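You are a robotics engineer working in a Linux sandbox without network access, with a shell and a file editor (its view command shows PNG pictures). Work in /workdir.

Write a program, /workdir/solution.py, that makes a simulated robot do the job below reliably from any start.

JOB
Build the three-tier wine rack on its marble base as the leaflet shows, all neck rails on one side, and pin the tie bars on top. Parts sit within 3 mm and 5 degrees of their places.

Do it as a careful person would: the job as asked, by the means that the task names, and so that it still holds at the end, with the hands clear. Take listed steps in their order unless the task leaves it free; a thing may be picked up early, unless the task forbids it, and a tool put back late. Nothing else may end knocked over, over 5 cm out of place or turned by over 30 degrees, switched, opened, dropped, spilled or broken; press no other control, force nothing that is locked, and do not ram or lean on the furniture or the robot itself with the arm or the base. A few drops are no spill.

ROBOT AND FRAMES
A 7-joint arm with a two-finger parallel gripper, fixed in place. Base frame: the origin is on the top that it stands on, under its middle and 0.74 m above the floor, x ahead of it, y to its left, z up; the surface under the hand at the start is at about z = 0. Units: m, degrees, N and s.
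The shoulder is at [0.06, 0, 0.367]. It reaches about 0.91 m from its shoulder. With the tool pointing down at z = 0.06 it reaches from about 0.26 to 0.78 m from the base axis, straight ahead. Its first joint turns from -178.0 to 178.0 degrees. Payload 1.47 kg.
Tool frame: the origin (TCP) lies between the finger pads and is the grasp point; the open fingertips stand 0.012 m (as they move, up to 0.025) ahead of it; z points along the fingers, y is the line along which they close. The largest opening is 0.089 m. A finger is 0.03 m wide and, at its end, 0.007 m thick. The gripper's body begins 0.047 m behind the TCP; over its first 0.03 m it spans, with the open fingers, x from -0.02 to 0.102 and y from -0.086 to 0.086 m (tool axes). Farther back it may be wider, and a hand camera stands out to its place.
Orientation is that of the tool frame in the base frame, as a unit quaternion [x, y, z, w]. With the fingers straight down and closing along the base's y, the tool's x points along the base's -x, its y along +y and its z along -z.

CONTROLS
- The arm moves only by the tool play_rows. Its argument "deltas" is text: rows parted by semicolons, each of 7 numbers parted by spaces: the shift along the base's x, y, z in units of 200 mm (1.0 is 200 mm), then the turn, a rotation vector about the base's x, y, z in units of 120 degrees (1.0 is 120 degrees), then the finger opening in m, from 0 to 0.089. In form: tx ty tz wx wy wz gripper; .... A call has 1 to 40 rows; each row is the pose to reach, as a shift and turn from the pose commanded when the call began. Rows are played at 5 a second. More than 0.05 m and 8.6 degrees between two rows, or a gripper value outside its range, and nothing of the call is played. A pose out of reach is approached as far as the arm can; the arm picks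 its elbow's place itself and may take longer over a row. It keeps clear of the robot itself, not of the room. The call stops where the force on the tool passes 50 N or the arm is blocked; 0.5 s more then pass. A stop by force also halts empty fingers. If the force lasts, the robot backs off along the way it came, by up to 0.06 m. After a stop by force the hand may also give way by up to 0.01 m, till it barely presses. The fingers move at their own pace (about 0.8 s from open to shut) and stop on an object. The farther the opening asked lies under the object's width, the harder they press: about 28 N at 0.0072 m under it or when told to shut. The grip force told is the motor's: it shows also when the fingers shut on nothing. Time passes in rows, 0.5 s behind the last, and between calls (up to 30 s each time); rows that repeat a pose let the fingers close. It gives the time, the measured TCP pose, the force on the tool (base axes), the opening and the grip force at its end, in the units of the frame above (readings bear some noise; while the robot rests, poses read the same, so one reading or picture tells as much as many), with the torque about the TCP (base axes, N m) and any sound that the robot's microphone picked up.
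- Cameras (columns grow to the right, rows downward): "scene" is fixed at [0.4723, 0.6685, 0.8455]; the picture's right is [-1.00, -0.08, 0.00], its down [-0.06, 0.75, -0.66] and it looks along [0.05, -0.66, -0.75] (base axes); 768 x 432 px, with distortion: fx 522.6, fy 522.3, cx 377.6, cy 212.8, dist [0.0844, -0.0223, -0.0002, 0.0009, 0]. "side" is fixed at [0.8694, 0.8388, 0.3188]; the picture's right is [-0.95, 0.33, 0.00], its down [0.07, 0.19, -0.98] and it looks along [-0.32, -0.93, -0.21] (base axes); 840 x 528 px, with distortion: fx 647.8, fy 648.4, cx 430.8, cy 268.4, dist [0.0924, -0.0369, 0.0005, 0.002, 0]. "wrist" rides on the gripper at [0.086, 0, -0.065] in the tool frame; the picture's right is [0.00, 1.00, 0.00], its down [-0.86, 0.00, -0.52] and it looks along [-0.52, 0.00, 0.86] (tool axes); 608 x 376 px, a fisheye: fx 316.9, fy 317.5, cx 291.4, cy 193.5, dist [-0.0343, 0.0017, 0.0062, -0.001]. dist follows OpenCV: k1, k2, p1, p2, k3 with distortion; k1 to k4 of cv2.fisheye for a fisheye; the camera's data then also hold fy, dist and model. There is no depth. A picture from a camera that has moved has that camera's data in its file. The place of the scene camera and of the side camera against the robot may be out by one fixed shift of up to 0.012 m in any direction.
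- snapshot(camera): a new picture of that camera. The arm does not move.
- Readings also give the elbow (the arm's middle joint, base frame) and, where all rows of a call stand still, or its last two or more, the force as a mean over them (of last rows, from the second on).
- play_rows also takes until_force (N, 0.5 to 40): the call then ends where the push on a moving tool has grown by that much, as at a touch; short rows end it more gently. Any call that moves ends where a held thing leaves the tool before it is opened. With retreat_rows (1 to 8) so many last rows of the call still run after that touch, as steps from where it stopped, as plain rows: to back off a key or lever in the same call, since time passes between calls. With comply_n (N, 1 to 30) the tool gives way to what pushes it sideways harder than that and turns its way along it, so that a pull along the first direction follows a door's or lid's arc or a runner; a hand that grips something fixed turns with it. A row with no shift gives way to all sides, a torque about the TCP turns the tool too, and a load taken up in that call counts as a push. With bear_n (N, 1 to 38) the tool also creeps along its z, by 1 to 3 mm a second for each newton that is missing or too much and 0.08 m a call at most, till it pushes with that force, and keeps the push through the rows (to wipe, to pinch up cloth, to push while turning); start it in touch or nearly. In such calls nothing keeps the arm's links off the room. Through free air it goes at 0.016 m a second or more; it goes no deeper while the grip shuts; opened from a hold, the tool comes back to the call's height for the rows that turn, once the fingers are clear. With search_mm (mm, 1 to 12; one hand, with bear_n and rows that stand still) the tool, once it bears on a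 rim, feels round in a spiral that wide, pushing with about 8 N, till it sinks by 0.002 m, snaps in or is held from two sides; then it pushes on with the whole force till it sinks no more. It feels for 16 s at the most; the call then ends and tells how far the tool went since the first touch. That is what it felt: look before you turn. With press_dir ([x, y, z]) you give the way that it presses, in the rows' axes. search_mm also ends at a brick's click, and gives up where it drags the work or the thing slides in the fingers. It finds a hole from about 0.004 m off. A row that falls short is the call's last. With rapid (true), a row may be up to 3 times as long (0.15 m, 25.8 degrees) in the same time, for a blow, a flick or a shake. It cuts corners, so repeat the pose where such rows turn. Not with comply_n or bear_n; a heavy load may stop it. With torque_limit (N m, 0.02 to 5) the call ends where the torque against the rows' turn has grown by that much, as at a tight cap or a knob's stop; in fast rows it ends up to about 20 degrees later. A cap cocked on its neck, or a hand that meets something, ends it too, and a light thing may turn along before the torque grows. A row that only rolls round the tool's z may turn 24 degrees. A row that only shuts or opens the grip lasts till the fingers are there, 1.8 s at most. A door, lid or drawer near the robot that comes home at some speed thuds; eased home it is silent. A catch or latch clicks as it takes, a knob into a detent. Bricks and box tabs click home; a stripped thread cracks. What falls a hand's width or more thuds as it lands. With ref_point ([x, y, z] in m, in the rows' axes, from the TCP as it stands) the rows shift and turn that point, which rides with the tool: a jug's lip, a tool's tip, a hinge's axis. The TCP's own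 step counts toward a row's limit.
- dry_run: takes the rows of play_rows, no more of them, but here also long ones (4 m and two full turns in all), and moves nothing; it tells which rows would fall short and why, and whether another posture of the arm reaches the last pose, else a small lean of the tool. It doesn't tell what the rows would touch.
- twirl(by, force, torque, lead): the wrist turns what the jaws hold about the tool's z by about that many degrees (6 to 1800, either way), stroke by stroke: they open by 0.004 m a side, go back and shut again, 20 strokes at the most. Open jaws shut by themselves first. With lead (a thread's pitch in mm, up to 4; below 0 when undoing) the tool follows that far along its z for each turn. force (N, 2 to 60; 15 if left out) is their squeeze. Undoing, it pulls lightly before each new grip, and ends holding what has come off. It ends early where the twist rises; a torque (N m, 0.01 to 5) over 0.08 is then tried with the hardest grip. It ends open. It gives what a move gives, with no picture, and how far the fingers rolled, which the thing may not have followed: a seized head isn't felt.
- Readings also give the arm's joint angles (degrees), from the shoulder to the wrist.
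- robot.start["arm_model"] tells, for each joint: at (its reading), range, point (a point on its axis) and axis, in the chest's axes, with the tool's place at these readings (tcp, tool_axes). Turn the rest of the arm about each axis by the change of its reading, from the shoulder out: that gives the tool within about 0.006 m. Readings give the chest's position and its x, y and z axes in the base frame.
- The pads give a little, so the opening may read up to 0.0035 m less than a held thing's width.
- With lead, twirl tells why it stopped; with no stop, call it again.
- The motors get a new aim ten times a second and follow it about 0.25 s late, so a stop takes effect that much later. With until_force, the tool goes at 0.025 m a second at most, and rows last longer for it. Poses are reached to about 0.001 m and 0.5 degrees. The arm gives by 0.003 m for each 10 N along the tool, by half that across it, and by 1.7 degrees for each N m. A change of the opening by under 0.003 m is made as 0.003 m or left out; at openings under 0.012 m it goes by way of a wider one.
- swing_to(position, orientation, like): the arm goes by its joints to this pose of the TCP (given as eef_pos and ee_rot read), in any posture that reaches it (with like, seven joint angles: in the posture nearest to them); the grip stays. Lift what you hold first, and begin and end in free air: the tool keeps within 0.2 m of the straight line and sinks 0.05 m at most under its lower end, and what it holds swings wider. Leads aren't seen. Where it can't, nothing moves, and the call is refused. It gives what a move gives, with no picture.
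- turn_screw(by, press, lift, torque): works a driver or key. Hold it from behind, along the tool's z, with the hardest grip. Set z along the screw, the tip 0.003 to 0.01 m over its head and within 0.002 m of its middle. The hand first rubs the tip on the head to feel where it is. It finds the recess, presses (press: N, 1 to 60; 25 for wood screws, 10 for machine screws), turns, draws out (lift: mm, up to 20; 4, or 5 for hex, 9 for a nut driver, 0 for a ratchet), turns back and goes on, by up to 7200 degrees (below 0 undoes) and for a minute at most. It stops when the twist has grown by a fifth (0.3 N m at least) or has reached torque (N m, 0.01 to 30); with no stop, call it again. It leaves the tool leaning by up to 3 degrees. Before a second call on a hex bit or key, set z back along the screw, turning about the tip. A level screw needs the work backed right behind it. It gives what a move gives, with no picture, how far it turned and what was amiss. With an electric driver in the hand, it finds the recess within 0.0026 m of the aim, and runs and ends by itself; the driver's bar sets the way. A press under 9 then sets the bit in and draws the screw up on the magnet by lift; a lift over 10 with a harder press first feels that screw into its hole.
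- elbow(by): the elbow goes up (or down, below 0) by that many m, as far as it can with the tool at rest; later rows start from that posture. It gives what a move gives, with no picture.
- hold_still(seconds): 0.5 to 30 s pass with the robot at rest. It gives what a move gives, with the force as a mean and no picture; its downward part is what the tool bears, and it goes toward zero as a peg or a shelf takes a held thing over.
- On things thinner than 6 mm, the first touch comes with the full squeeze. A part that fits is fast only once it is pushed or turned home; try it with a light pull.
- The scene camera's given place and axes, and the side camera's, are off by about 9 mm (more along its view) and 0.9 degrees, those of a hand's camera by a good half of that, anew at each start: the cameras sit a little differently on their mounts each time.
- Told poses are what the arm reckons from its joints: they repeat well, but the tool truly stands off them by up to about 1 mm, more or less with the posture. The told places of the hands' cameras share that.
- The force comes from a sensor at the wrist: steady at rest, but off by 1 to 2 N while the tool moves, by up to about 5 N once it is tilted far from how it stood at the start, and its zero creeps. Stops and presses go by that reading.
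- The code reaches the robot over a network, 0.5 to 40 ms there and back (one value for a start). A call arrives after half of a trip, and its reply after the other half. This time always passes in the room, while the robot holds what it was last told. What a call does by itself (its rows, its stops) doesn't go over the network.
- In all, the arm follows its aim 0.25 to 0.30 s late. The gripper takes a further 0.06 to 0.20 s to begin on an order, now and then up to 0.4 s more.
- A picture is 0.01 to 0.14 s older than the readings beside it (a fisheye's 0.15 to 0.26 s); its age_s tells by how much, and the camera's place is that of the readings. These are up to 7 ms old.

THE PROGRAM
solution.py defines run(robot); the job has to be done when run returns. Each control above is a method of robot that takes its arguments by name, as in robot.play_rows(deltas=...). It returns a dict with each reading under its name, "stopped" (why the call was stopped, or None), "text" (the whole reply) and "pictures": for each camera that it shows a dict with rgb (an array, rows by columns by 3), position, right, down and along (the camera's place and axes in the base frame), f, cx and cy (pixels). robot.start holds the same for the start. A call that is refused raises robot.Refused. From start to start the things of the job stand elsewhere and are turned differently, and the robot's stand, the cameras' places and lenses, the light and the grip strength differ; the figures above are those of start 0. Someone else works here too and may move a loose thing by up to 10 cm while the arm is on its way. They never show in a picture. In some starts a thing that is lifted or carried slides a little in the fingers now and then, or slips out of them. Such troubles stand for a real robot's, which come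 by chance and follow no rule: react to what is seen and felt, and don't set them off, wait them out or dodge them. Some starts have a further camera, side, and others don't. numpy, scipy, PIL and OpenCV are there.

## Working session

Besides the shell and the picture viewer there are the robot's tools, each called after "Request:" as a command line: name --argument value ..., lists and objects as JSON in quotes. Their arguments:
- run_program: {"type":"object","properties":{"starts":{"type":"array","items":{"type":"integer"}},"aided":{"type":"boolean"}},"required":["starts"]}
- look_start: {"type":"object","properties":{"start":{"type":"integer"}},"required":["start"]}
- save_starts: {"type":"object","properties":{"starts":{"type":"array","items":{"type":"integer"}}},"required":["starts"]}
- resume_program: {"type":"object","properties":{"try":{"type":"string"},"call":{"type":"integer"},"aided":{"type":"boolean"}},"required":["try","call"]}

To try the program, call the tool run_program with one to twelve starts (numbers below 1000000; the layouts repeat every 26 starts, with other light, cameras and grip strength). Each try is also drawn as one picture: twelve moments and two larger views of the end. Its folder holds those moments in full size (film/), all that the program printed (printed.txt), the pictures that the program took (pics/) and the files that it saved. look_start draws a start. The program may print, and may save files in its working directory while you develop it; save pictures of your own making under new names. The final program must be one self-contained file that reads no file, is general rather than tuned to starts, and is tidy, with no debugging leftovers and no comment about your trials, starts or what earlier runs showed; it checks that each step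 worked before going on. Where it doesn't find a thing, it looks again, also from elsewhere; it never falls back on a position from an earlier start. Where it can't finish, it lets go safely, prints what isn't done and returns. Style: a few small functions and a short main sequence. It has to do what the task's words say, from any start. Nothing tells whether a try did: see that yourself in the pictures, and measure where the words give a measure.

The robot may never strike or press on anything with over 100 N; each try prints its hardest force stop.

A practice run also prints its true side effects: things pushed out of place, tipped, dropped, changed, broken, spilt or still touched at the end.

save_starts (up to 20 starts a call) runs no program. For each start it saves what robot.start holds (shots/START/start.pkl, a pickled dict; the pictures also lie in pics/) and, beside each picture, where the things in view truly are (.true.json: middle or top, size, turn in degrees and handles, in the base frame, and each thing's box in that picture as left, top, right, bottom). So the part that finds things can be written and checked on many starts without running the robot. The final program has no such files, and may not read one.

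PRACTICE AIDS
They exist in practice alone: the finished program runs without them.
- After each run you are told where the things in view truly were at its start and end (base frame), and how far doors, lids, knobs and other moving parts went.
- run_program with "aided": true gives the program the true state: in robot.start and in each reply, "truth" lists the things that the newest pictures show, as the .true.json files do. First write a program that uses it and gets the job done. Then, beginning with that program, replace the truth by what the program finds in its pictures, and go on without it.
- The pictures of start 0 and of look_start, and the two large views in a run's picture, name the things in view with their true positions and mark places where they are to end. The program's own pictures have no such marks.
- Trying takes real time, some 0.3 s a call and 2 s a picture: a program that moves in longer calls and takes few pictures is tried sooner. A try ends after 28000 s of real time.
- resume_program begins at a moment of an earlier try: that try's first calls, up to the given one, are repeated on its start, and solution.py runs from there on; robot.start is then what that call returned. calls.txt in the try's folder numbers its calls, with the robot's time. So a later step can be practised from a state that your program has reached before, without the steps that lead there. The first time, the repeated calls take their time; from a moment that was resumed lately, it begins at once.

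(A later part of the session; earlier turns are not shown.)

```bash
cd /workdir && ls && wc -l src/* && cat src/a_base.py src/b_view.py src/c_fit.py
```

```text
ba0.py
build.py
cal.pkl
calls.py
common.py
dev.py
ev.py
exp_tail.py
explib.py
geo.py
m0.npy
meas.py
meas2.py
mont.py
pics
plot_layouts.py
runs
scenes.pkl
shots
solution.py
src
src_v0
src_v1
start0
stats.py
sub.py
t1.py
t10.py
t11.py
t12.py
t13.py
t14.py
t15.py
t2.py
t3.py
t4.py
t5.py
t6.py
t7.py
t8.py
t9.py
v
  156 src/a_base.py
   62 src/arm0.py
  136 src/b_view.py
  103 src/c_fit.py
  290 src/d_plan.py
  179 src/e_scene.py
   84 src/f_arm.py
  308 src/g_job.py
   83 src/z_dev.py
 1401 total
"""Builds the three-tier wine rack on its marble base, guided by the wrist camera and by touch."""
from contextlib import suppress
from dataclasses import dataclass, replace
from functools import cache
from itertools import islice, product

import cv2
import numpy as np
from numpy.linalg import inv
from scipy.spatial import cKDTree
from scipy.spatial.transform import Rotation
from scipy.special import expit

MM = 0.001
UP = np.array([0.0, 0.0, 1.0])
FLAT = np.array([1.0, 1.0, 0.0])


class Setback(Exception):
    """A step did not work and may be tried afresh."""


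class Lost(Setback):
    """A thing is no longer where it was believed to be."""

    def __init__(self, reason, thing):
        super().__init__(reason)
        self.thing = thing


class Cramped(Setback):
    """The arm has wound itself into a posture in which it cannot go on."""


class Stuck(Exception):
    """The job cannot go on."""


# ---------------------------------------------------------------- frames

def turn(axis, degrees):
    """Pose turned about its x (0), y (1) or z (2) axis."""
    c, s = np.cos(np.radians(degrees)), np.sin(np.radians(degrees))
    i, j = (axis + 1) % 3, (axis + 2) % 3
    pose = np.eye(4)
    pose[i, i], pose[i, j], pose[j, i], pose[j, j] = c, -s, s, c
    return pose


def shift(offset, axes=np.eye(3)):
    pose = np.eye(4)
    pose[:3, :3], pose[:3, 3] = axes, offset
    return pose


def nudge(step, about=np.zeros(3)):
    """Motion by a shift (step[:3]) and a rotation vector (step[3:]) about a point."""
    return shift(about + step[:3], Rotation.from_rotvec(step[3:]).as_matrix()) @ shift(-about)


def apply(pose, points):
    return np.asarray(points) @ pose[:3, :3].T + pose[:3, 3]


def heading(vector):
    return np.degrees(np.arctan2(vector[1], vector[0]))


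def length(vectors):
    return np.linalg.norm(vectors, axis=-1)


def apart(a, b):
    """Distance (m) and angle (degrees) between two poses."""
    cosine = (np.sum(a[:3, :3] * b[:3, :3]) - 1) / 2
    return length(a[:3, 3] - b[:3, 3]), np.degrees(np.arccos(np.clip(cosine, -1, 1)))


# ---------------------------------------------------------------- the parts

def dense(line, step):
    """The polyline with points at most a step apart."""
    line = np.array(line, float)
    pieces = [np.linspace(a, b, int(length(b - a) / step) + 2)[:-1] for a, b in zip(line, line[1:])]
    return np.concatenate(pieces + [line[-1:]])


def block(size_x, size_y, height, step=8):
    """Shapes are stacks of closed rings, sized in mm, with the origin in the middle of the foot."""
    ring = dense(np.array([(-1, -1), (1, -1), (1, 1), (-1, 1), (-1, -1)]) * [size_x / 2, size_y / 2], step)
    return MM * np.array([np.insert(ring, 2, z, axis=1) for z in (0, height)])


def lathe(*profile):
    angle = np.linspace(0, 2 * np.pi, 25)
    return MM * np.array([np.c_[r * np.cos(angle), r * np.sin(angle), 0 * angle + z] for r, z in dense(profile, 12)])


def rail(half_notch, depth):
    """A rail's shape and its notched top face."""
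    radius = (half_notch ** 2 + depth ** 2) / (2 * depth)
    x = np.linspace(-half_notch, half_notch, 13)
    z = 40 - depth + radius - np.sqrt(radius ** 2 - x ** 2)
    top = dense([(-118, 40), *zip(x - 43, z), *zip(x + 43, z), (118, 40)], 8)
    side = np.r_[top, dense([(118, 40), (118, 0), (-118, 0), (-118, 40)], 8)]
    rings = MM * np.array([np.insert(side, 1, y, axis=1) for y in (-11, 11)])
    return rings, rings[:, :len(top)].swapaxes(0, 1)


class Kind:
    """A sort of part; its face is the surface whose outline shows best while it stands upright."""

    def __init__(self, name, colour, rings, face=None, holes=(), is_round=False):
        self.name, self.colour, self.rings, self.is_round = name, colour, rings, is_round
        self.face = rings if face is None else face
        self.size = np.ptp(rings, axis=(0, 1))
        self.holes = np.array([(x * MM, 0, self.size[2]) for x in holes])


BASE = Kind('marble base', 'pale', block(260, 160, 20), block(259, 159, 18.9)[1:])
HOLDER = Kind('post holder', 'wood', block(200, 148, 22), block(200, 148, 22)[1:])
NECK = Kind('neck rail', 'wood', *rail(15, 10), holes=(-102, 102))
BELLY = Kind('belly rail', 'wood', *rail(35, 22), holes=(-102, 102))
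BAR = Kind('tie bar', 'brown', block(138, 24, 14), holes=(-55, 55))
POST = Kind('post', 'black', lathe((2.8, 0), (5, 3), (5, 15), (11, 15), (11, 77), (5, 77), (5, 89), (2.8, 92)),
            is_round=True)
PIN = Kind('pin', 'brass', lathe((2.8, 0), (5, 3), (5, 29.5), (10.5, 29.5), (10.5, 40.5), (7.2, 44)), is_round=True)
LEAFLET = Kind('leaflet', 'pale', block(420, 302, 2))
WALL = Kind('wall', 'pale', block(1000, 4000, 2000, 500))
RIM = lathe((5.4, 0))[0]
SOCKETS = MM * np.array(list(product((-78, -26, 26, 78), (-52, 0, 52), (7,))))


@dataclass(eq=False)
class Thing:
    kind: Kind
    pose: np.ndarray

    @property
    def points(self):
        return apply(self.pose, self.kind.rings).reshape(-1, 3)

    @property
    def middle(self):
        return apply(self.pose, UP * self.kind.size[2] / 2)

    @property
    def upright(self):
        return self.pose[2, 2] > 0.8

    @property
    def figure(self):
        """The shape that pictures are compared with, in the thing's own frame."""
        return self.kind.face if self.upright else self.kind.rings


# ---------------------------------------------------------------- pictures

FINGER = ((0, 7, 25), (0, 7, 6), (0, 12, 4), (0, 14, -12), (4, 22, -18), (4, 35, -32), (4, 43, -62))  # inner, outer, z
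CONTRASTS = {'pale': [(1, 0, 0)], 'wood': [(1, 0, -1)], 'brown': [(1.5, -0.8, -1), (0, -0.7, 0)],
             'brass': [(0.4, 0, -1)], 'black': [(-0.4, -0.4, -0.2)]}  # colour mixes that fall at a material's edge
ON_TABLE = np.diag([0.02, 0.02, 0, 0, 0, 0.1])
SLIGHTLY = np.diag([0.003, 0.003, 0.003, 0.03, 0.03, 0.03])
FIXED = np.zeros((6, 6))
FROM_AFAR = 16, 12, 8, 5, 3, 2, 2
GAMMA = 1.7


def fingers(opening):
    """The shapes of both fingers in the tool frame."""
    drawn_back = 0.055 - np.sqrt(0.055 ** 2 - (opening / 2 - 0.009) ** 2)
    rings = MM * np.array([[(-15, a, z), (-15, b, z), (15, b, z), (15, a, z), (-15, a, z)] for a, b, z in FINGER])
    rings += [0, opening / 2, -drawn_back]
    return rings, rings * [1, -1, 1]


def sample(image, pixels):
    """The image's values at an array of pixel positions."""
    shape = pixels.shape[:-1]
    grid = np.float32(pixels).reshape(shape[0], -1, 2)
    return cv2.remap(image, grid, None, cv2.INTER_LINEAR).reshape(shape + image.shape[2:])


def paint(canvas, rings):
    """Fills the silhouette of a shape whose rings are given in pixels."""
    rings = np.int32(np.round(rings * 16))
    quads = np.stack([rings[:-1, :-1], rings[:-1, 1:], rings[1:, 1:], rings[1:, :-1]], 2).reshape(-1, 4, 2)
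    for polygon in (rings[0], rings[-1], *quads):
        cv2.fillPoly(canvas, [polygon], 1, shift=4)
    return canvas


def grow(mask, cells):
    return cv2.dilate(np.uint8(mask), cv2.getStructuringElement(cv2.MORPH_ELLIPSE, (2 * cells + 1,) * 2))


def tones(rgb):
    """Lightness, warmth and greenness on a log scale."""
    red, green, blue = np.moveaxis(np.log(rgb + 6), -1, 0)
    return np.stack([green, red - blue, green - (red + blue) / 2], -1)


class Camera:
    """What all wrist pictures share: the table's tones, the correction of the mount and the things that may hide others."""

    def __init__(self, picture):
        found = tones(cv2.blur(np.float32(picture['rgb']), (5, 5))).reshape(-1, 3)
        found = found[found[:, 0] > 3.9]
        self.table = np.median(found[found[:, 1] < np.percentile(found[:, 1], 5) + 0.17], 0)
        self.mount, self.crowd = np.eye(4), lambda thing: []


class View:
    """One picture of the wrist camera."""

    def __init__(self, camera, picture, tool, opening):
        self.camera, self.tool, self.opening = camera, tool, opening
        axes = np.array([picture['right'], picture['down'], picture['along']]).T
        self.told = shift(picture['position'], Rotation.from_matrix(axes).as_matrix())
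        self.focus = np.array([picture['f'], picture['fy']])
        self.centre = np.array([picture['cx'], picture['cy']])
        self.angles = np.linspace(0, 1.5, 300)
        self.radii = self.angles * np.polyval([*picture['dist'][::-1], 1], self.angles ** 2)
        self.rgb = cv2.GaussianBlur(np.float32(picture['rgb']), (0, 0), 0.6)
        self.mask()

    @property
    def pose(self):
        return self.told @ self.camera.mount

    def mask(self):
        """Blanks out the rim of the lens and the fingers."""
        rows, columns = np.indices(self.rgb.shape[:2])
        hidden = np.uint8(np.hypot(columns - self.centre[0], rows - self.centre[1]) > 1.01 * self.focus[0])
        hidden[[0, -1]] = hidden[:, [0, -1]] = 1
        for finger in fingers(self.opening):
            paint(hidden, self.project(apply(self.tool, finger)))
        self.sight = 1 - grow(hidden, 5)

    def project(self, points):
        local = apply(inv(self.pose), points)
        off_axis = length(local[..., :2]) + 1e-12
        radius = np.interp(np.arctan2(off_axis, local[..., 2]), self.angles, self.radii)
        return self.centre + self.focus * local[..., :2] * (radius / off_axis)[..., None]

    def in_sight(self, pixels):
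        return sample(self.sight, pixels) > 0

    def unhidden(self, points, thing):
        """Which of the thing's points do not lie behind the box of another one."""
        clear = np.ones(len(points), bool)
        for other in self.camera.crowd(thing):
            start = (points - other.middle) @ other.pose[:3, :3]
            way = (self.told[:3, 3] - points) @ other.pose[:3, :3] + 1e-9
            middle, half = -start / way, np.abs(other.kind.size / 2 / way)
            clear &= (middle - half).max(1, initial=0) > (middle + half).min(1, initial=1)
        return clear

    def likeness(self, colour, pixels):
        """From 0 to 1, how well these pixels suit a material."""
        light, warm, green = np.moveaxis(tones(sample(self.rgb, pixels)) - self.camera.table, -1, 0)
        table = expit((0.2 - warm) / 0.03) * expit((0.45 - light) / 0.05) * expit((0.08 - green) / 0.015)
        black = expit((-0.4 - light) / 0.1) * expit((0.58 - warm) / 0.04)
        brown = expit((-0.03 - green) / 0.01) * expit((0.15 - light) / 0.08)
        others = {'pale': expit((light + 0.1) / 0.08) * expit((0.54 - warm) / 0.03),
                  'wood': expit((warm - 0.53) / 0.04) * expit(green / 0.012) * expit((light + 0.5) / 0.2),
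                  'brown': brown, 'black': black, 'brass': (1 - black) * (1 - brown)}
        return table if colour == 'table' else (1 - table) * others[colour]


def outline(view, thing, zoom=4):
    """Pixels in sight along the thing's expected outline and holes, their outward normals and their points in space."""
    points = apply(thing.pose, thing.figure)
    pixels = view.project(points)
    low, high = np.clip([pixels.min((0, 1)) - 2, pixels.max((0, 1)) + 2], 0, view.rgb.shape[1::-1])
    canvas = paint(np.zeros(np.int32((high - low) * zoom + 1)[::-1], np.uint8), (pixels - low) * zoom)
    points = points.reshape(-1, 3)
    for hole in thing.kind.holes if thing.upright else ():
        rim = apply(thing.pose, hole + RIM)
        cv2.fillPoly(canvas, [np.int32((view.project(rim) - low) * zoom * 16)], 0, shift=4)
        points = np.r_[points, rim]
    lines = [c[:, 0] for c in cv2.findContours(canvas, cv2.RETR_LIST, cv2.CHAIN_APPROX_NONE)[0] if len(c) > 30]
    if not lines:
        return np.zeros((0, 2)), np.zeros((0, 2)), np.zeros((0, 3))
    edge = np.concatenate([c[::6] for c in lines]) / zoom + low
    along = np.concatenate([(np.roll(c, -5, 0) - np.roll(c, 5, 0))[::6] for c in lines])
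    normals = along[:, ::-1] * [-1, 1] / np.maximum(length(along), 1)[:, None]
    points = points[cKDTree(view.project(points)).query(edge)[1]]
    seen = view.in_sight(edge) & view.unhidden(points, thing)
    return edge[seen], normals[seen], points[seen]


def edges(view, thing, reach):
    """For each outline point: its place, its normal and how many pixels out the pictured edge lies (nan if none)."""
    pixels, normals, points = outline(view, thing)
    if not len(pixels):
        return points, normals, np.zeros(0)
    steps, out = np.arange(-reach, reach + 0.1, 0.5), normals[:, None]
    line = pixels[:, None] + steps[:, None] * out
    inner, outer = sample(view.rgb, line - 0.75 * out), sample(view.rgb, line + 0.75 * out)
    fall = np.inner(inner ** GAMMA - outer ** GAMMA, CONTRASTS[thing.kind.colour]).max(-1)
    fall /= GAMMA * (inner.mean((1, 2))[:, None] + 1) ** (GAMMA - 1)
    before, here, after = fall[:, :-2], fall[:, 1:-1], fall[:, 2:]
    plausible = (0.15 + view.likeness(thing.kind.colour, line - 2 * out)) * (1 - 0.5 * (steps / reach) ** 2)
    merit = here * (here > before) * (here >= after) * plausible[:, 1:-1]
    best = np.arange(len(merit)), merit.argmax(1)
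    offsets = steps[best[1] + 1] + 0.25 * (after - before)[best] / np.maximum((2 * here - before - after)[best], 1e-6)
    return points, normals, np.where(merit[best] > 4, offsets, np.nan)


def fit(views, groups, reaches=(8, 5, 3, 2), freedom=ON_TABLE, mount_freedom=FIXED):
    """Moves each rigid group of things, and the camera's mount, until the outlines lie on the pictured edges."""
    moved = np.zeros(6 * len(groups) + 6)
    for reach in reaches:
        stiffness, pull = np.eye(len(moved)), -moved
        pivots = [np.mean([thing.middle for thing in group], 0) for group in groups]
        for view, (k, group) in product(views, enumerate(groups)):
            points, normals, offsets = map(np.concatenate, zip(*(edges(view, thing, reach) for thing in group)))
            points, normals, offsets = (a[np.isfinite(offsets)] for a in (points, normals, offsets))
            flow = (view.project(points[:, None] + 1e-5 * np.eye(3)) - view.project(points)[:, None]) / 1e-5
            slope = np.sum(flow * normals[:, None], -1)
            axes, eye = view.pose[:3, :3], view.pose[:3, 3]
            rows = np.c_[np.c_[slope, np.cross(points - pivots[k], slope)] @ freedom,
                         -np.c_[slope @ axes, np.cross(points - eye, slope) @ axes] @ mount_freedom]
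            weighted = 0.04 * rows.T / (1 + (offsets / (0.3 * reach)) ** 2)
            columns = np.r_[6 * k:6 * k + 6, -6:0]
            stiffness[np.ix_(columns, columns)] += weighted @ rows
            pull[columns] += weighted @ offsets
        step = np.linalg.solve(stiffness, pull)
        moved += step
        for group, pivot, own in zip(groups, pivots, step.reshape(-1, 6)):
            for thing in group:
                thing.pose = nudge(freedom @ own, pivot) @ thing.pose
        views[0].camera.mount = views[0].camera.mount @ nudge(mount_freedom @ step[-6:])


def match(views, thing, trust=0):
    """Share of the thing's outline that lies on pictured edges; it tends to the trust where little is in sight."""
    offsets = np.concatenate([edges(view, thing, 3)[2] for view in views])
    return (np.sum(np.abs(offsets) < 1.2) + 10 * trust) / (len(offsets) + 10)


def measure(views, group, reaches, freedom, trust=1):
    """The motion that would take a group of things to where the views show it, and how well its first then matches."""
    believed = [thing.pose for thing in group]
    fit(views, [group], reaches, freedom)
    motion, score = group[0].pose @ inv(believed[0]), match(views, group[0], trust)
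    for thing, pose in zip(group, believed):
        thing.pose = pose
    return motion, score


def is_in_place(views, thing, trust=1):
    motion, score = measure(views, [thing], (8, 5, 3, 2), SLIGHTLY / 2, trust)
    return score > 0.42 and length(apply(motion, thing.middle) - thing.middle) < 0.004


def is_gone(view, thing):
    """Whether the view shows bare table where the thing ought to be."""
    half = UP * thing.kind.size / 2
    pixels = view.project(apply(thing.pose, half + (thing.figure - half) * (1 - 0.012 / thing.kind.size)))
    seen = view.in_sight(pixels)
    return np.sum(view.likeness('table', pixels)[seen] > 0.5) > 0.22 * seen.sum() + 0.04 * seen.size


def overhead(views, colour, centre, half, z, cell):
    """A level grid and its likeness to the material, with most weight on the views that see a cell squarely."""
    axis = np.arange(-half, half, cell)
    grid = np.stack(np.meshgrid(centre[0] + axis, centre[1] + axis, z), -1)[:, :, 0]
    total, weights = 0, 0.003
    for view in views:
        pixels, eye = view.project(grid), view.pose[:3, 3]
        weight = view.in_sight(pixels) * ((eye[2] - z) / length(grid - eye)) ** 6
        total, weights = total + weight * view.likeness(colour, pixels), weights + weight
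    return grid, total / weights


def sightings(views, kind, posture, centre, half, count, cell=0.003):
    """The likeliest places of a kind of thing, found by sweeping its plan over the table."""
    shape = apply(posture, Thing(kind, posture).figure)
    grid, evidence = overhead(views, kind.colour, centre, half, shape[..., 2].max() - 0.008 * kind.is_round, cell)
    radius = length(shape[..., :2]).max()
    middle = int(radius / cell) + 4
    best, best_yaw = np.zeros((2, *evidence.shape))
    for yaw in np.arange(0, 180 if posture[2, 2] > 0.8 else 360, np.degrees(2 * cell / radius)):
        plan = paint(np.zeros((2 * middle + 1,) * 2, np.uint8), apply(turn(2, yaw), shape)[..., :2] / cell + middle)
        ring = grow(plan, 2) - plan
        score = cv2.filter2D(evidence, -1, plan / plan.sum() - ring / ring.sum())
        best_yaw[score > best] = yaw
        best = np.maximum(best, score)
    peaks = np.argwhere((best == cv2.dilate(best, np.ones((9, 9)))) & (best > 0.2))
    peaks = sorted(map(tuple, peaks), key=lambda peak: -best[peak])[:count]
    return [Thing(kind, shift(grid[peak] * FLAT) @ turn(2, best_yaw[peak]) @ posture) for peak in peaks]
```

```bash
cd /workdir && cat src/d_plan.py
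```

```text
# ---------------------------------------------------------------- reach and clearance

SHOULDER = np.array([0.06, 0.0, 0.367])
UPPER_ARM, FOREARM, HAND, WRIST_OFFSET = 0.298, 0.351, 0.247, 0.076
FOREARM_KINK = 13
FINGERTIP, WIDE_OPEN = 0.025, 0.089
DOWN = turn(0, 180)
STAND = [Thing(Kind('plate', 'black', block(434, 350, 36)), shift([-0.08, 0.0425, 0.066])),
         Thing(Kind('pedestal', 'black', lathe((135, 0), (135, 15)), is_round=True), np.eye(4))]


def polar(pose):
    """A tool pose as seen from the first joint: bearing, radius, height, twist and the two parts of the tilt."""
    offset = pose[:3, 3] - SHOULDER
    axes = (turn(2, -heading(offset)) @ pose)[:3, :3]
    tilt = np.array([axes[1, 2], -axes[0, 2], 0])
    tilt *= np.arctan2(length(tilt), -axes[2, 2]) / (length(tilt) + 1e-12)
    twist = heading([axes[0, 0] - axes[1, 1], axes[1, 0] + axes[0, 1]])
    return np.array([heading(offset), length(offset[:2]), pose[2, 3], twist, *tilt[:2]])


def from_polar(bearing, radius, z, twist, tilt_x=0.0, tilt_y=0.0):
    place = nudge(np.array([radius, 0, z, tilt_x, tilt_y, 0]))
    return shift(SHOULDER * FLAT) @ turn(2, bearing) @ place @ turn(2, twist) @ DOWN


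def sweep(start, end, step=0.04):
    """Poses round the first joint from one polar pose to another, close enough together to be rows."""
    change = np.abs(end - start)
    way = np.hypot(np.radians(change[0]) * max(start[1], end[1]), length(change[1:3]))
    tilting = np.degrees(length(change[4:])) + change[3] * max(length(start[4:]), length(end[4:]))
    rotation = np.hypot(np.sum((end - start)[[0, 3]]), tilting) + 0.2 * tilting
    return [from_polar(*q) for q in np.linspace(start, end, int(max(way / step, rotation / 7.8) + 1.999))[1:]]


def route(poses, step=0.04):
    """Rows through these poses."""
    return [row for a, b in zip(poses, poses[1:]) for row in sweep(polar(a), polar(b), step)]


def wrist(pose):
    flange = pose[:3, 3] - HAND * pose[:3, 2]
    inward = pose[:3, :2] @ ((SHOULDER - flange) @ pose[:3, :2])
    return flange + WRIST_OFFSET * inward / length(inward)


def forearm(pose):
    """The wrist's centre, the direction from there to the raised elbow, and how slack the wrist is.

    With the tool in line with the forearm the slack is 1, and the wrist may swing round to any side of the hand.
    """
    centre = wrist(pose)
    span, outward = length(centre - SHOULDER), turn(2, heading(centre - SHOULDER))[:3, 0]
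    cosine = (FOREARM ** 2 + span ** 2 - UPPER_ARM ** 2) / (2 * FOREARM * span)
    slope = np.arccos(min(cosine, 1)) + np.arcsin((SHOULDER - centre)[2] / span)
    bend = heading([pose[:3, 2] @ outward, -pose[2, 2]]) - np.degrees(slope) - FOREARM_KINK
    return centre, UP * np.sin(slope) - outward * np.cos(slope), max(1 - bend / 20, 0)


def strain(pose):
    """A cost for how awkward a pose is for the arm; infinite where it is out of reach."""
    (centre, _, slack), (bearing, _, _, twist, _, _) = forearm(pose), polar(pose)
    span = length(centre - SHOULDER)
    if not (0.148 < span < 0.641 and abs(twist) < 140 and -150 < bearing < 125 and pose[2, 2] < -0.62):
        return np.inf
    return 15 * max(span - 0.61, 0) + 5 * max(0.21 - span, 0) + 0.2 * (twist / 90) ** 2 + 0.3 * slack


def at_ease(pose, farthest=1.0):
    """The pose drawn in or out until the arm can swing round there, with the wrist no farther out than this."""
    outward = turn(2, polar(pose)[0])[:3, 0]
    for _ in range(4):
        arm = wrist(pose) - SHOULDER
        change = min(np.clip(arm @ outward, 0.25, farthest) - arm @ outward, 0.62 - length(arm))
        pose = shift(change * outward) @ pose
    return pose


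@cache
def hand_balls(opening):
    """The hand as balls (x, y, z, radius) in the tool frame."""
    pads = [(x * MM, y, z, max(-z - 0.015, 0) / 12)
            for finger in fingers(opening) for _, y, z in finger[:, :2].reshape(-1, 3) for x in (-15, -7, 0, 7, 15)]
    camera = product((45, 68, 90), (-30, 0, 30), (-62, -90), (19,))
    body = product((0,), (-22, 0, 22), (-92, -125), (43,))
    neck = product((0,), (0,), (-160, -200, -240), (50,))
    return np.r_[pads, MM * np.array([*camera, *body, *neck])]


def arm_balls(pose, opening):
    """Hand and forearm as balls in the base frame, with the elbow up."""
    (centre, to_elbow, slack), hand = forearm(pose), hand_balls(round(opening, 3))
    link = [(*centre + far * to_elbow, 0.075 + min(slack, 1) * (0.2 - far) / 4) for far in (0, 0.06, 0.12, 0.2)]
    return np.r_[np.c_[apply(pose, hand[:, :3]), hand[:, 3]], link]


def largest_patch(mask):
    """The map with only its largest solid patch left."""
    labels = cv2.connectedComponents(cv2.morphologyEx(np.uint8(mask), cv2.MORPH_OPEN, np.ones((3, 3))))[1]
    if not labels.any():
        raise Setback('the table and its leaflet are not in sight')
    return labels == np.bincount(labels[labels > 0]).argmax()


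def find_leaflet(views, places, backward):
    """The leaflet that covers these places on the table and leans back roughly toward this heading."""
    frames = [turn(2, backward - 90 + angle) for angle in range(-15, 16)]
    frame = max(frames, key=lambda turned: np.min((places - places.mean(0)) @ turned[:3, 1]))
    x, y, _ = apply(inv(frame), places).T
    middle = x.min() + LEAFLET.size[0] / 2 if x.mean() > 0 else x.max() - LEAFLET.size[0] / 2
    leaflet = Thing(LEAFLET, frame @ shift([middle, y.min(), 0.0055]) @ turn(0, 62) @ shift([0, LEAFLET.size[1] / 2, 0]))
    fit(views, [[leaflet]], (12, 8, 5, 3, 2))
    return leaflet


class Room:
    """The leaflet, the wall behind it, and maps of the distances to the table's edge and to what is not bare table."""
    HALF, CELL = 1.3, 0.005

    def __init__(self, views, base):
        grid, table = overhead(views, 'table', np.zeros(2), self.HALF, 0, self.CELL)
        pale = overhead(views, 'pale', np.zeros(2), self.HALF, 0, self.CELL)[1]
        bare = largest_patch((table > 0.45) & (length(grid - STAND[0].middle) > 0.3))
        corners = cv2.boxPoints(cv2.minAreaRect(cv2.findNonZero(np.uint8(bare))))
        top = cv2.fillConvexPoly(np.zeros(bare.shape, np.uint8), np.int32(corners), 1) > 0
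        on_base = (np.abs(apply(inv(base.pose), grid)) < BASE.size / 2 + 0.02).all(-1)
        covered = largest_patch((pale > 0.3) & (table < 0.04) & ~on_base & (grow(~top, 4) == 0))
        across = min(corners[1] - corners[0], corners[2] - corners[1], key=length)
        across *= np.sign(across @ (grid[covered].mean(0) - grid[top].mean(0))[:2])
        self.leaflet = find_leaflet(views, grid[covered], heading(across))
        self.edge, self.clutter = self.distances(~top), self.distances(table < 0.2)
        depth = np.max(grid[top][:, :2] @ across) / length(across)
        self.wall = Thing(WALL, turn(2, heading(across)) @ shift([depth, 0, 0]) @ turn(1, -6) @ shift([0.5, 0, 0]))

    def distances(self, mask):
        return (cv2.distanceTransform(np.uint8(~mask), cv2.DIST_L2, 5) - 0.5) * np.float32(self.CELL)

    def read(self, distances, places):
        return sample(distances, (places[..., :2] + self.HALF) / self.CELL)

    def is_over_table(self, place):
        return self.read(self.edge, place[None])[0] > 0


class Obstacles:
    """What the arm and its load have to stay clear of: the room, and things as boxes or cylinders."""

    def __init__(self, room, things):
        things = [*STAND, room.wall, room.leaflet, *things]
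        self.axes = np.concatenate([thing.pose[:3, :3] for thing in things], 1)
        self.middles = np.concatenate([thing.middle @ thing.pose[:3, :3] for thing in things])
        self.radii = np.array([thing.kind.size[0] / 2 * thing.kind.is_round for thing in things])
        self.halves = np.concatenate([thing.kind.size / 2 * (UP if thing.kind.is_round else 1) for thing in things])

    def distance(self, points):
        beyond = np.maximum(np.abs(points[:, :3] @ self.axes - self.middles) - self.halves, 0) ** 2
        squares = np.maximum(np.sqrt(beyond[:, ::3] + beyond[:, 1::3]) - self.radii, 0) ** 2 + beyond[:, 2::3]
        return np.sqrt(squares.min(1))

    def clearance(self, pose, opening, load=np.zeros((0, 3))):
        """How near the arm comes to anything, with the points of a load in the tool frame."""
        balls = np.r_[arm_balls(pose, opening), np.insert(apply(pose, load), 3, 0, axis=1)]
        return np.min(np.minimum(self.distance(balls), balls[:, 2] + 0.001) - balls[:, 3])


def transit(start, end, obstacles, opening, load):
    """Rows of the lowest way from one pose to another that keeps well clear of the obstacles."""
    def gap(pose):
        return min(obstacles.clearance(pose, opening, load), 0.025)

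    def climb(pose, height):
        steps = [shift(share * max(height - pose[2, 3], 0) * UP) @ pose for share in (1, 0.75, 0.5, 0.25)]
        return next((step for step in steps if strain(step) < np.inf and gap(step) >= gap(pose)), pose), steps[0]

    best_cost, best = np.inf, None
    for height in np.arange(min(start[2, 3], end[2, 3]), 0.55, 0.025):
        (up, over), (down, across) = climb(start, height), climb(end, height)
        for farthest in (0.62, 0.42, 0.28) if height < best_cost else ():
            corners = [start, up, at_ease(over, farthest), at_ease(across, farthest), down, end]
            gaps = np.array([gap(row) for row in [start] + route(corners, 0.02)])
            cost = height + np.sum(0.002 + 5 * (0.025 - gaps))
            if cost < best_cost and gaps.min() > min(0.005, gaps[0] - 0.001, gaps[-1] - 0.001):
                best_cost, best = cost, corners
    if best is None:
        raise Setback('there is no clear way')
    return route(best)


# ---------------------------------------------------------------- grasps

LIFT, HOVER, RELEASE = 0.1, 0.045, 0.012
PITCHES = (0, -10, 10, -20, 20, -30, 30, -45, 45)
STEEP_PITCHES = (-65, 65, -85, 85, -110, 110, -135, 135)
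ASIDES = [np.zeros(3)] + [far * turn(2, angle)[:3, 0] for far in (0.04, 0.08) for angle in range(-120, 121, 40)]


@dataclass
class Plan:
    cost: float
    grip: np.ndarray  # the tool in the thing's frame
    opening: float
    aside: np.ndarray  # how far the hand swerves on its way in and out
    goal: np.ndarray = None


def width(kind, grip):
    """How wide a part is between the jaws."""
    return kind.size[2 if abs(grip[2, 1]) > 0.7 else 1]


def rolled(kind, degrees):
    """A part turned about the x axis through its middle."""
    return shift(UP * kind.size / 2) @ turn(0, degrees) @ shift(-UP * kind.size / 2)


@cache
def spins(kind):
    """The turns that leave a kind of part looking the same."""
    turns = [turn(2, angle) for angle in range(0, 360, 15 if kind.is_round else 180)]
    return turns + [spin @ rolled(kind, 180) for spin in turns if kind in (POST, BAR)]


@cache
def grips(kind):
    """Ways to hold a kind of part as (cost, distance from its middle, tool in the part's frame), cheapest first."""
    if kind.is_round:
        spots = {POST: product([0], (57, 66), [0]), PIN: product((0, -6, 6), (37, 33), [0])}[kind]
    else:
        x, _, z = kind.face[-1 if kind is BAR else ...].reshape(-1, 3).T / MM
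        places = [side * far for far in (0, 10, 20, 35, 50, 70, 85, 100) for side in (1, -1) if far < x.max() - 15]
        spots = [(place, z[np.abs(x - place) < 16].mean() - (7 if kind is BAR else 10), 0) for place in places[1:]]
        spots += [(0, z.max() / 2, roll) for roll in (90, 180, 270)]
    ways = [(0.015 * (abs(pitch) + abs(x) + roll) + 3 / (depth + 4), abs(x) * MM,
             rolled(kind, roll) @ shift([x * MM, 0, z * MM]) @ DOWN @ turn(1, pitch) @ shift(UP * (depth * MM - FINGERTIP)))
            for (x, z, roll), pitch, depth in product(spots, PITCHES + STEEP_PITCHES * kind.is_round, (-1.5, 2, 5, 9, 17))]
    return sorted(ways, key=lambda way: way[0])


def crowding(clearance):
    return np.inf if clearance < 0.0018 else 250 * max(0.007 - clearance, 0)


def way_out(thing, pose, aside):
    """The hand's corner poses from a grasp up into free air."""
    swerve = [shift(0.022 * UP) @ pose, shift(0.035 * UP + aside) @ pose] if aside.any() else []
    return [pose, *swerve, shift(max(LIFT, thing.points[:, 2].max() + 0.05 - pose[2, 3]) * UP + aside) @ pose]


def best_pick(thing, grip, others, everything):
    """The best plan to take a thing with this grip or a like one, or None."""
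    options = []
    for like in (spin @ grip for spin in spins(thing.kind)):
        pose = thing.pose @ like
        if pose[2, 2] < -0.6 and strain(pose) < np.inf:
            options += [(strain(pose) + 2 * abs(pose[2, 1]) + crowding(everything.clearance(pose, opening)), like, opening)
                        for opening in width(thing.kind, grip) + np.array([0.015, 0.01, 0.006])]
    for cost, like, opening in sorted((o for o in options if o[0] < np.inf), key=lambda o: o[0])[:6]:
        pose = thing.pose @ like
        for aside in ASIDES:
            if all(strain(step) < np.inf and everything.clearance(step, opening) > 0.0015
                   and others.distance(thing.points + (step - pose)[:3, 3]).min() > 0.003
                   for step in route(way_out(thing, pose, aside), 0.025) if step[2, 3] > pose[2, 3] + 0.0195):
                return Plan(cost + 5 * length(aside), like, opening, aside)
    return None


def best_place(kind, goal, grip, others):
    """(cost, pose of the part) of the best way to set a part down at a goal with this grip."""
    options = [(np.inf, None)]
    for spin in spins(kind):
        pose = goal @ spin @ grip
        cost = max(strain(pose), strain(shift(HOVER * UP) @ pose)) if pose[2, 2] < -0.6 else np.inf
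        if cost < np.inf:
            room = min(others.clearance(pose, width(kind, grip) + spare) for spare in (0, RELEASE))
            options.append((cost + crowding(room) / 8, goal @ spin))
    return min(options, key=lambda option: option[0])


def plan_move(room, thing, goals, others, off_centre=1.0, bound=np.inf):
    """The cheapest plan that takes a thing to one of the goals, the earlier the better, or None."""
    around, everything, best = Obstacles(room, others), Obstacles(room, [*others, thing]), None
    for cost, distance, grip in grips(thing.kind) if goals else ():
        plan = distance <= off_centre and cost < bound and best_pick(thing, grip, around, everything)
        for rank, goal in enumerate(goals if plan else ()):
            total = cost + plan.cost + 0.05 * rank
            if total < bound and (total := total + best_place(thing.kind, goal, grip, around)[0]) < bound:
                best, bound = replace(plan, cost=total, goal=goal), total
    return best
```

```bash
cd /workdir && cat src/e_scene.py src/f_arm.py
```

```text
# ---------------------------------------------------------------- what is where

NEEDED = {HOLDER: 1, NECK: 3, BELLY: 3, BAR: 2, POST: 8, PIN: 4}
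GOOD_MATCH = {BASE: 0.55, HOLDER: 0.6, NECK: 0.72, BELLY: 0.72, BAR: 0.6, POST: 0.5, PIN: 0.5}
MOUNT_FREEDOM = np.diag([0.01, 0.01, 0.01, 0.02, 0.02, 0.02])
ANYHOW = np.diag([0.02, 0.02, 0.01, 0.3, 0.3, 0.1])
WHOLE_TABLE = np.array([0.3, 0, 0]), 0.9
OFF_CENTRE, AWKWARD = 0.025, 1.8
STANDING = np.eye(4)


def leaflet_order():
    """The parts in the order of building, each with its pose on the base."""
    corners, parts = list(product((-102, 102), (55, -55))), []
    for z in (20, 122, 224):
        parts += [(NECK, 0, 55, z), (BELLY, 0, -55, z)] + [(POST, x, y, z + 25) for x, y in corners if z < 224]
    parts += [(BAR, x, 0, 264) for x in (-102, 102)] + [(PIN, x, y, 248.5) for x, y in corners]
    return [(kind, shift(MM * np.array(place)) @ turn(2, 90 * (kind is BAR))) for kind, *place in parts]


def resting(kind, turned):
    """The pose of a part turned like this, resting on the table with its middle over the origin."""
    thing = Thing(kind, turned)
    return shift(-thing.middle * FLAT - thing.points[:, 2].min() * UP) @ turned


def fallen_postures(kind):
    """The ways in which a part may lie, the steadiest first."""
    turns = {HOLDER: [], POST: [turn(1, 90)], PIN: [turn(1, 78), DOWN], BAR: [turn(0, 90)]}
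    return [resting(kind, turned) for turned in turns.get(kind, [turn(0, roll) for roll in (90, 45, 135, 180)])]


class Scene:
    """The base, the parts of the finished rack, those of them that are built, and the things that stand loose."""

    def __init__(self, views):
        found = sightings(views, BASE, STANDING, *WHOLE_TABLE, 1, 0.006)
        if not found:
            raise Setback('the marble base is not in sight')
        self.base, self.built, self.loose = found[0], [], []
        self.rack = [Thing(kind, slot) for kind, slot in leaflet_order()]
        views[0].camera.crowd = self.others
        self.calibrate(views, FROM_AFAR)
        self.room = Room(views, self.base)

    def calibrate(self, views, reaches):
        """Fits the camera's mount together with all known things."""
        fit(views, [[thing] for thing in self.others()], reaches, mount_freedom=MOUNT_FREEDOM)
        self.set_base(self.base.pose)
        for view in views:
            view.mask()

    def set_base(self, pose):
        self.base.pose = pose
        for part, (_, slot) in zip(self.rack, leaflet_order()):
            part.pose = pose @ slot

    def others(self, thing=None):
        return [other for other in (self.base, *self.built, *self.loose) if other is not thing]

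    def spare(self, kind):
        return [thing for thing in self.loose if thing.kind is kind]

    def missing(self, kind):
        return NEEDED[kind] > sum(thing.kind is kind for thing in self.others())

    def to_build(self):
        return [part for part in self.rack if part not in self.built]

    def free_sockets(self):
        places = [holder.pose @ shift(socket) for holder in self.spare(HOLDER) for socket in SOCKETS]
        return [place for place in places if all(apart(place, thing.pose)[0] > 0.02 for thing in self.loose)]

    def is_vacant(self, thing):
        """Whether no known thing takes up the same space."""
        core = (thing.points + 3 * thing.middle) / 4
        return not any((np.abs(apply(inv(other.pose), core) - UP * other.kind.size / 2) < other.kind.size / 2)
                       .all(1).mean() > 0.5 for other in self.others())

    def take_stock(self, views, centre, half):
        """Forgets what these views contradict and searches them for whatever is not accounted for."""
        if any(is_gone(view, self.base) for view in views):
            self.follow_base(views)
        for thing in self.loose[:]:
            fit(views, [[thing]], (3, 2), ON_TABLE / 10)
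            if match(views, thing, trust=1) < 0.8 * GOOD_MATCH[thing.kind]:
                self.loose.remove(thing)
        self.check_rack(views)
        for fallen, kind in product((False, True), NEEDED):
            if self.missing(kind):
                self.adopt(views, self.guesses(views, kind, fallen, centre, half), fallen)

    def follow_base(self, views):
        """Finds the base where it has been moved to, with all that stands on it."""
        for found in sightings(views, BASE, STANDING, self.base.middle, 0.3, 1, 0.004):
            self.set_base(min((found.pose @ spin for spin in spins(BASE)), key=lambda pose: apart(pose, self.base.pose)[1]))
            fit(views, [[self.base, *self.built]], FROM_AFAR)
            self.set_base(self.base.pose)

    def check_rack(self, views):
        """Brings the list of built parts into line with what the views show."""
        for part in self.built[::-1]:
            if not is_in_place(views, part):
                self.built.remove(part)
        for part in self.to_build()[:4]:
            if self.missing(part.kind) and is_in_place(views, part, trust=-1):
                self.built.append(part)

    def guesses(self, views, kind, fallen, centre, half):
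        """Where things of this kind may stand or lie: in the holder's sockets, on the table, the base or the holder."""
        guesses = [Thing(kind, place) for place in self.free_sockets() if kind.is_round and not fallen]
        for posture in fallen_postures(kind) if fallen else [STANDING] * (kind is not POST):
            found = sightings(views, kind, posture, centre, half, 40)
            for thing, slab in product(found, (self.base, *self.spare(HOLDER))):
                if (np.abs(apply(inv(slab.pose), thing.middle)) < slab.kind.size / 2)[:2].all():
                    thing.pose = shift(UP * slab.kind.size) @ thing.pose
            guesses += [thing for thing in found if self.room.is_over_table(thing.middle) and self.is_vacant(thing)][:8]
        return guesses

    def adopt(self, views, guesses, fallen):
        """Fits the guesses to the views and keeps the convincing ones, best first; fallen ones may also be propped up."""
        rated = []
        for thing in guesses:
            fit(views, [[thing]])
            rated.append((match(views, thing), thing))
            if fallen:
                propped = Thing(thing.kind, thing.pose)
                fit(views, [[propped]], (8, 5, 3, 2, 2), ANYHOW)
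                rated.append((match(views, propped) - 0.08 - (propped.points[:, 2].min() < -0.004), propped))
        for score, thing in sorted(rated, key=lambda pair: -pair[0]):
            twin = {NECK: BELLY, BELLY: NECK}.get(thing.kind)
            if score > (0.5 if fallen else GOOD_MATCH[thing.kind]) and self.missing(thing.kind) and self.is_vacant(thing):
                if not twin or score > match(views, Thing(twin, thing.pose)) - 0.08 * fallen:
                    self.loose.append(thing)

    def cost_later(self, thing):
        """How awkward the thing would be to build in as the last of its kind."""
        last = max(k for k, part in enumerate(self.rack) if part.kind is thing.kind)
        left = [other for other in self.loose if other.kind in (HOLDER, *(part.kind for part in self.rack[last + 1:]))]
        others = [self.base, *self.rack[:last], *left]
        plan = plan_move(self.room, thing, [self.rack[last].pose], others, OFF_CENTRE, AWKWARD)
        return plan.cost if plan else AWKWARD

    def parking_places(self, thing, posture):
        """Places with room all round to set a thing down in this posture, the best first."""
        room, shape, rated = self.room, Thing(thing.kind, posture).points[::5], []
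        obstacles = Obstacles(room, self.others(thing) + self.rack)
        for bearing, radius, yaw in product(range(-126, 109, 6), np.arange(0.33, 0.64, 0.05), range(0, 360, 45)):
            place = from_polar(bearing, radius, 0, yaw) @ DOWN
            points = apply(place, shape) * FLAT
            gap = min(room.read(room.clutter, points).min(), room.read(room.edge, points).min() / 3)
            if gap > 0.015:
                gap = min(gap, obstacles.distance(points).min(), obstacles.distance(points + 0.15 * UP).min() / 3, 0.05)
                rated += [(length(place[:3, 3] - thing.middle) + abs(radius - 0.5) - 30 * gap, place)] * int(gap > 0.015)
        return [place @ posture for _, place in sorted(rated, key=lambda pair: pair[0])[:24]]

    def standing_places(self, thing):
        sockets = self.free_sockets() * thing.kind.is_round
        return sockets if thing.kind is POST else sockets[::3] + self.parking_places(thing, STANDING)

    def plan_parking(self, thing):
        """A plan that brings a thing nearer to standing upright in the open, or None.

        A rail on its side can only be righted by way of standing on its end.
        """
        kind, others = thing.kind, self.others(thing)

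        def plan(places, part=thing):
            return plan_move(self.room, part, list(islice(places, 8)), others)

        handy = (place for place in self.standing_places(thing) if self.cost_later(Thing(kind, place)) < AWKWARD)
        handy = list(islice(handy, 8))
        if (direct := plan(handy)) or thing.upright:
            return direct
        on_end = [] if kind.is_round else self.parking_places(thing, resting(kind, turn(1, 90)))
        return (plan(place for place in on_end if plan(handy, Thing(kind, place)))
                or plan(self.parking_places(thing, fallen_postures(kind)[0])))


# ---------------------------------------------------------------- the arm

class Arm:
    """The robot, moved by tool poses. Its load is the thing in the jaws, and its grip the tool in that thing's frame."""

    def __init__(self, robot):
        self.robot, self.jaws, self.load, self.grip = robot, WIDE_OPEN, None, None
        self.note(robot.start)
        self.aim = self.pose
        self.camera = Camera(self.picture())

    def note(self, reading):
        self.pose = shift(reading['eef_pos'], Rotation.from_quat(reading['ee_rot']).as_matrix())
        self.opening, self.joints = reading['opening'], reading['joint angles']
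        if self.load:
            self.load.pose = self.pose @ inv(self.grip)

    def row(self, pose):
        turning = Rotation.from_matrix(pose[:3, :3] @ self.aim[:3, :3].T).as_rotvec(degrees=True)
        return ' '.join(f'{value:.5f}' for value in (*(pose - self.aim)[:3, 3] / 0.2, *turning / 120, self.jaws))

    def call(self, control, aim, **arguments):
        """Runs a control that is to end at this pose and checks the load; returns why it stopped short, if it did."""
        try:
            reading = control(**arguments)
        except self.robot.Refused as refusal:
            raise Setback(f'a move was refused: {refusal}') from refusal
        self.note(reading)
        stop = reading['stopped'] or next((key for key in reading if key.startswith('out of reach')), '')
        self.aim = self.pose if stop else aim
        if self.load and ('left the tool' in stop or self.opening < width(self.load.kind, self.grip) - 0.006):
            dropped, self.load = self.load, None
            raise Lost(f'the {dropped.kind.name} slipped out of the fingers', dropped)
        return stop

    def play(self, poses, **guard):
        """Goes through the poses; returns whether it got to the last without the guard feeling a touch."""
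        for chunk in (poses[first:first + 22] for first in range(0, len(poses), 22)):
            stop = self.call(self.robot.play_rows, chunk[-1], deltas=';'.join(map(self.row, chunk)), **guard)
            if 'as much as was asked' in stop:
                return False
            if stop:
                raise (Cramped if stop.startswith('out of reach') else Setback)(stop)
        return True

    def move(self, *poses, step=0.015, **guard):
        """Goes straight through these corner poses and comes to rest."""
        return self.play(route([self.aim, *poses], step) + [poses[-1]] * 2, **guard)

    def set_jaws(self, opening):
        self.jaws = opening
        self.play([self.aim] * 3)

    def raise_elbow(self):
        if abs(self.joints[2]) > 25:
            self.note(self.robot.elbow(by=0.3))
            self.play([self.aim] * 2)

    @property
    def wrist_flipped(self):
        return abs(self.joints[4]) > 100 and self.joints[5] < -10

    def swing(self, pose):
        """Goes by the joints into the usual posture: the elbow up and the forearm not rolled."""
        self.call(self.robot.swing_to, pose, position=pose[:3, 3].tolist(),
                  orientation=Rotation.from_matrix(pose[:3, :3]).as_quat().tolist(),
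                  like=[float(polar(pose)[0]), -25, 0, 150, 0, 15, 0])

    def unwind(self, pose):
        """Goes to the pose from a wrist that may be turned by half a turn, the way that the last joint allows."""
        start = polar(self.aim)
        start[3] -= 360 * round((start[3] + self.joints[6]) / 360)
        self.play(sweep(start, polar(pose)))
        self.raise_elbow()

    def picture(self):
        return self.robot.snapshot(camera='wrist')['pictures']['wrist']

    def look(self):
        """A view from where the arm rests in free air, which is also where later rows count from."""
        self.aim = self.pose
        return View(self.camera, self.picture(), self.pose, self.opening)
```

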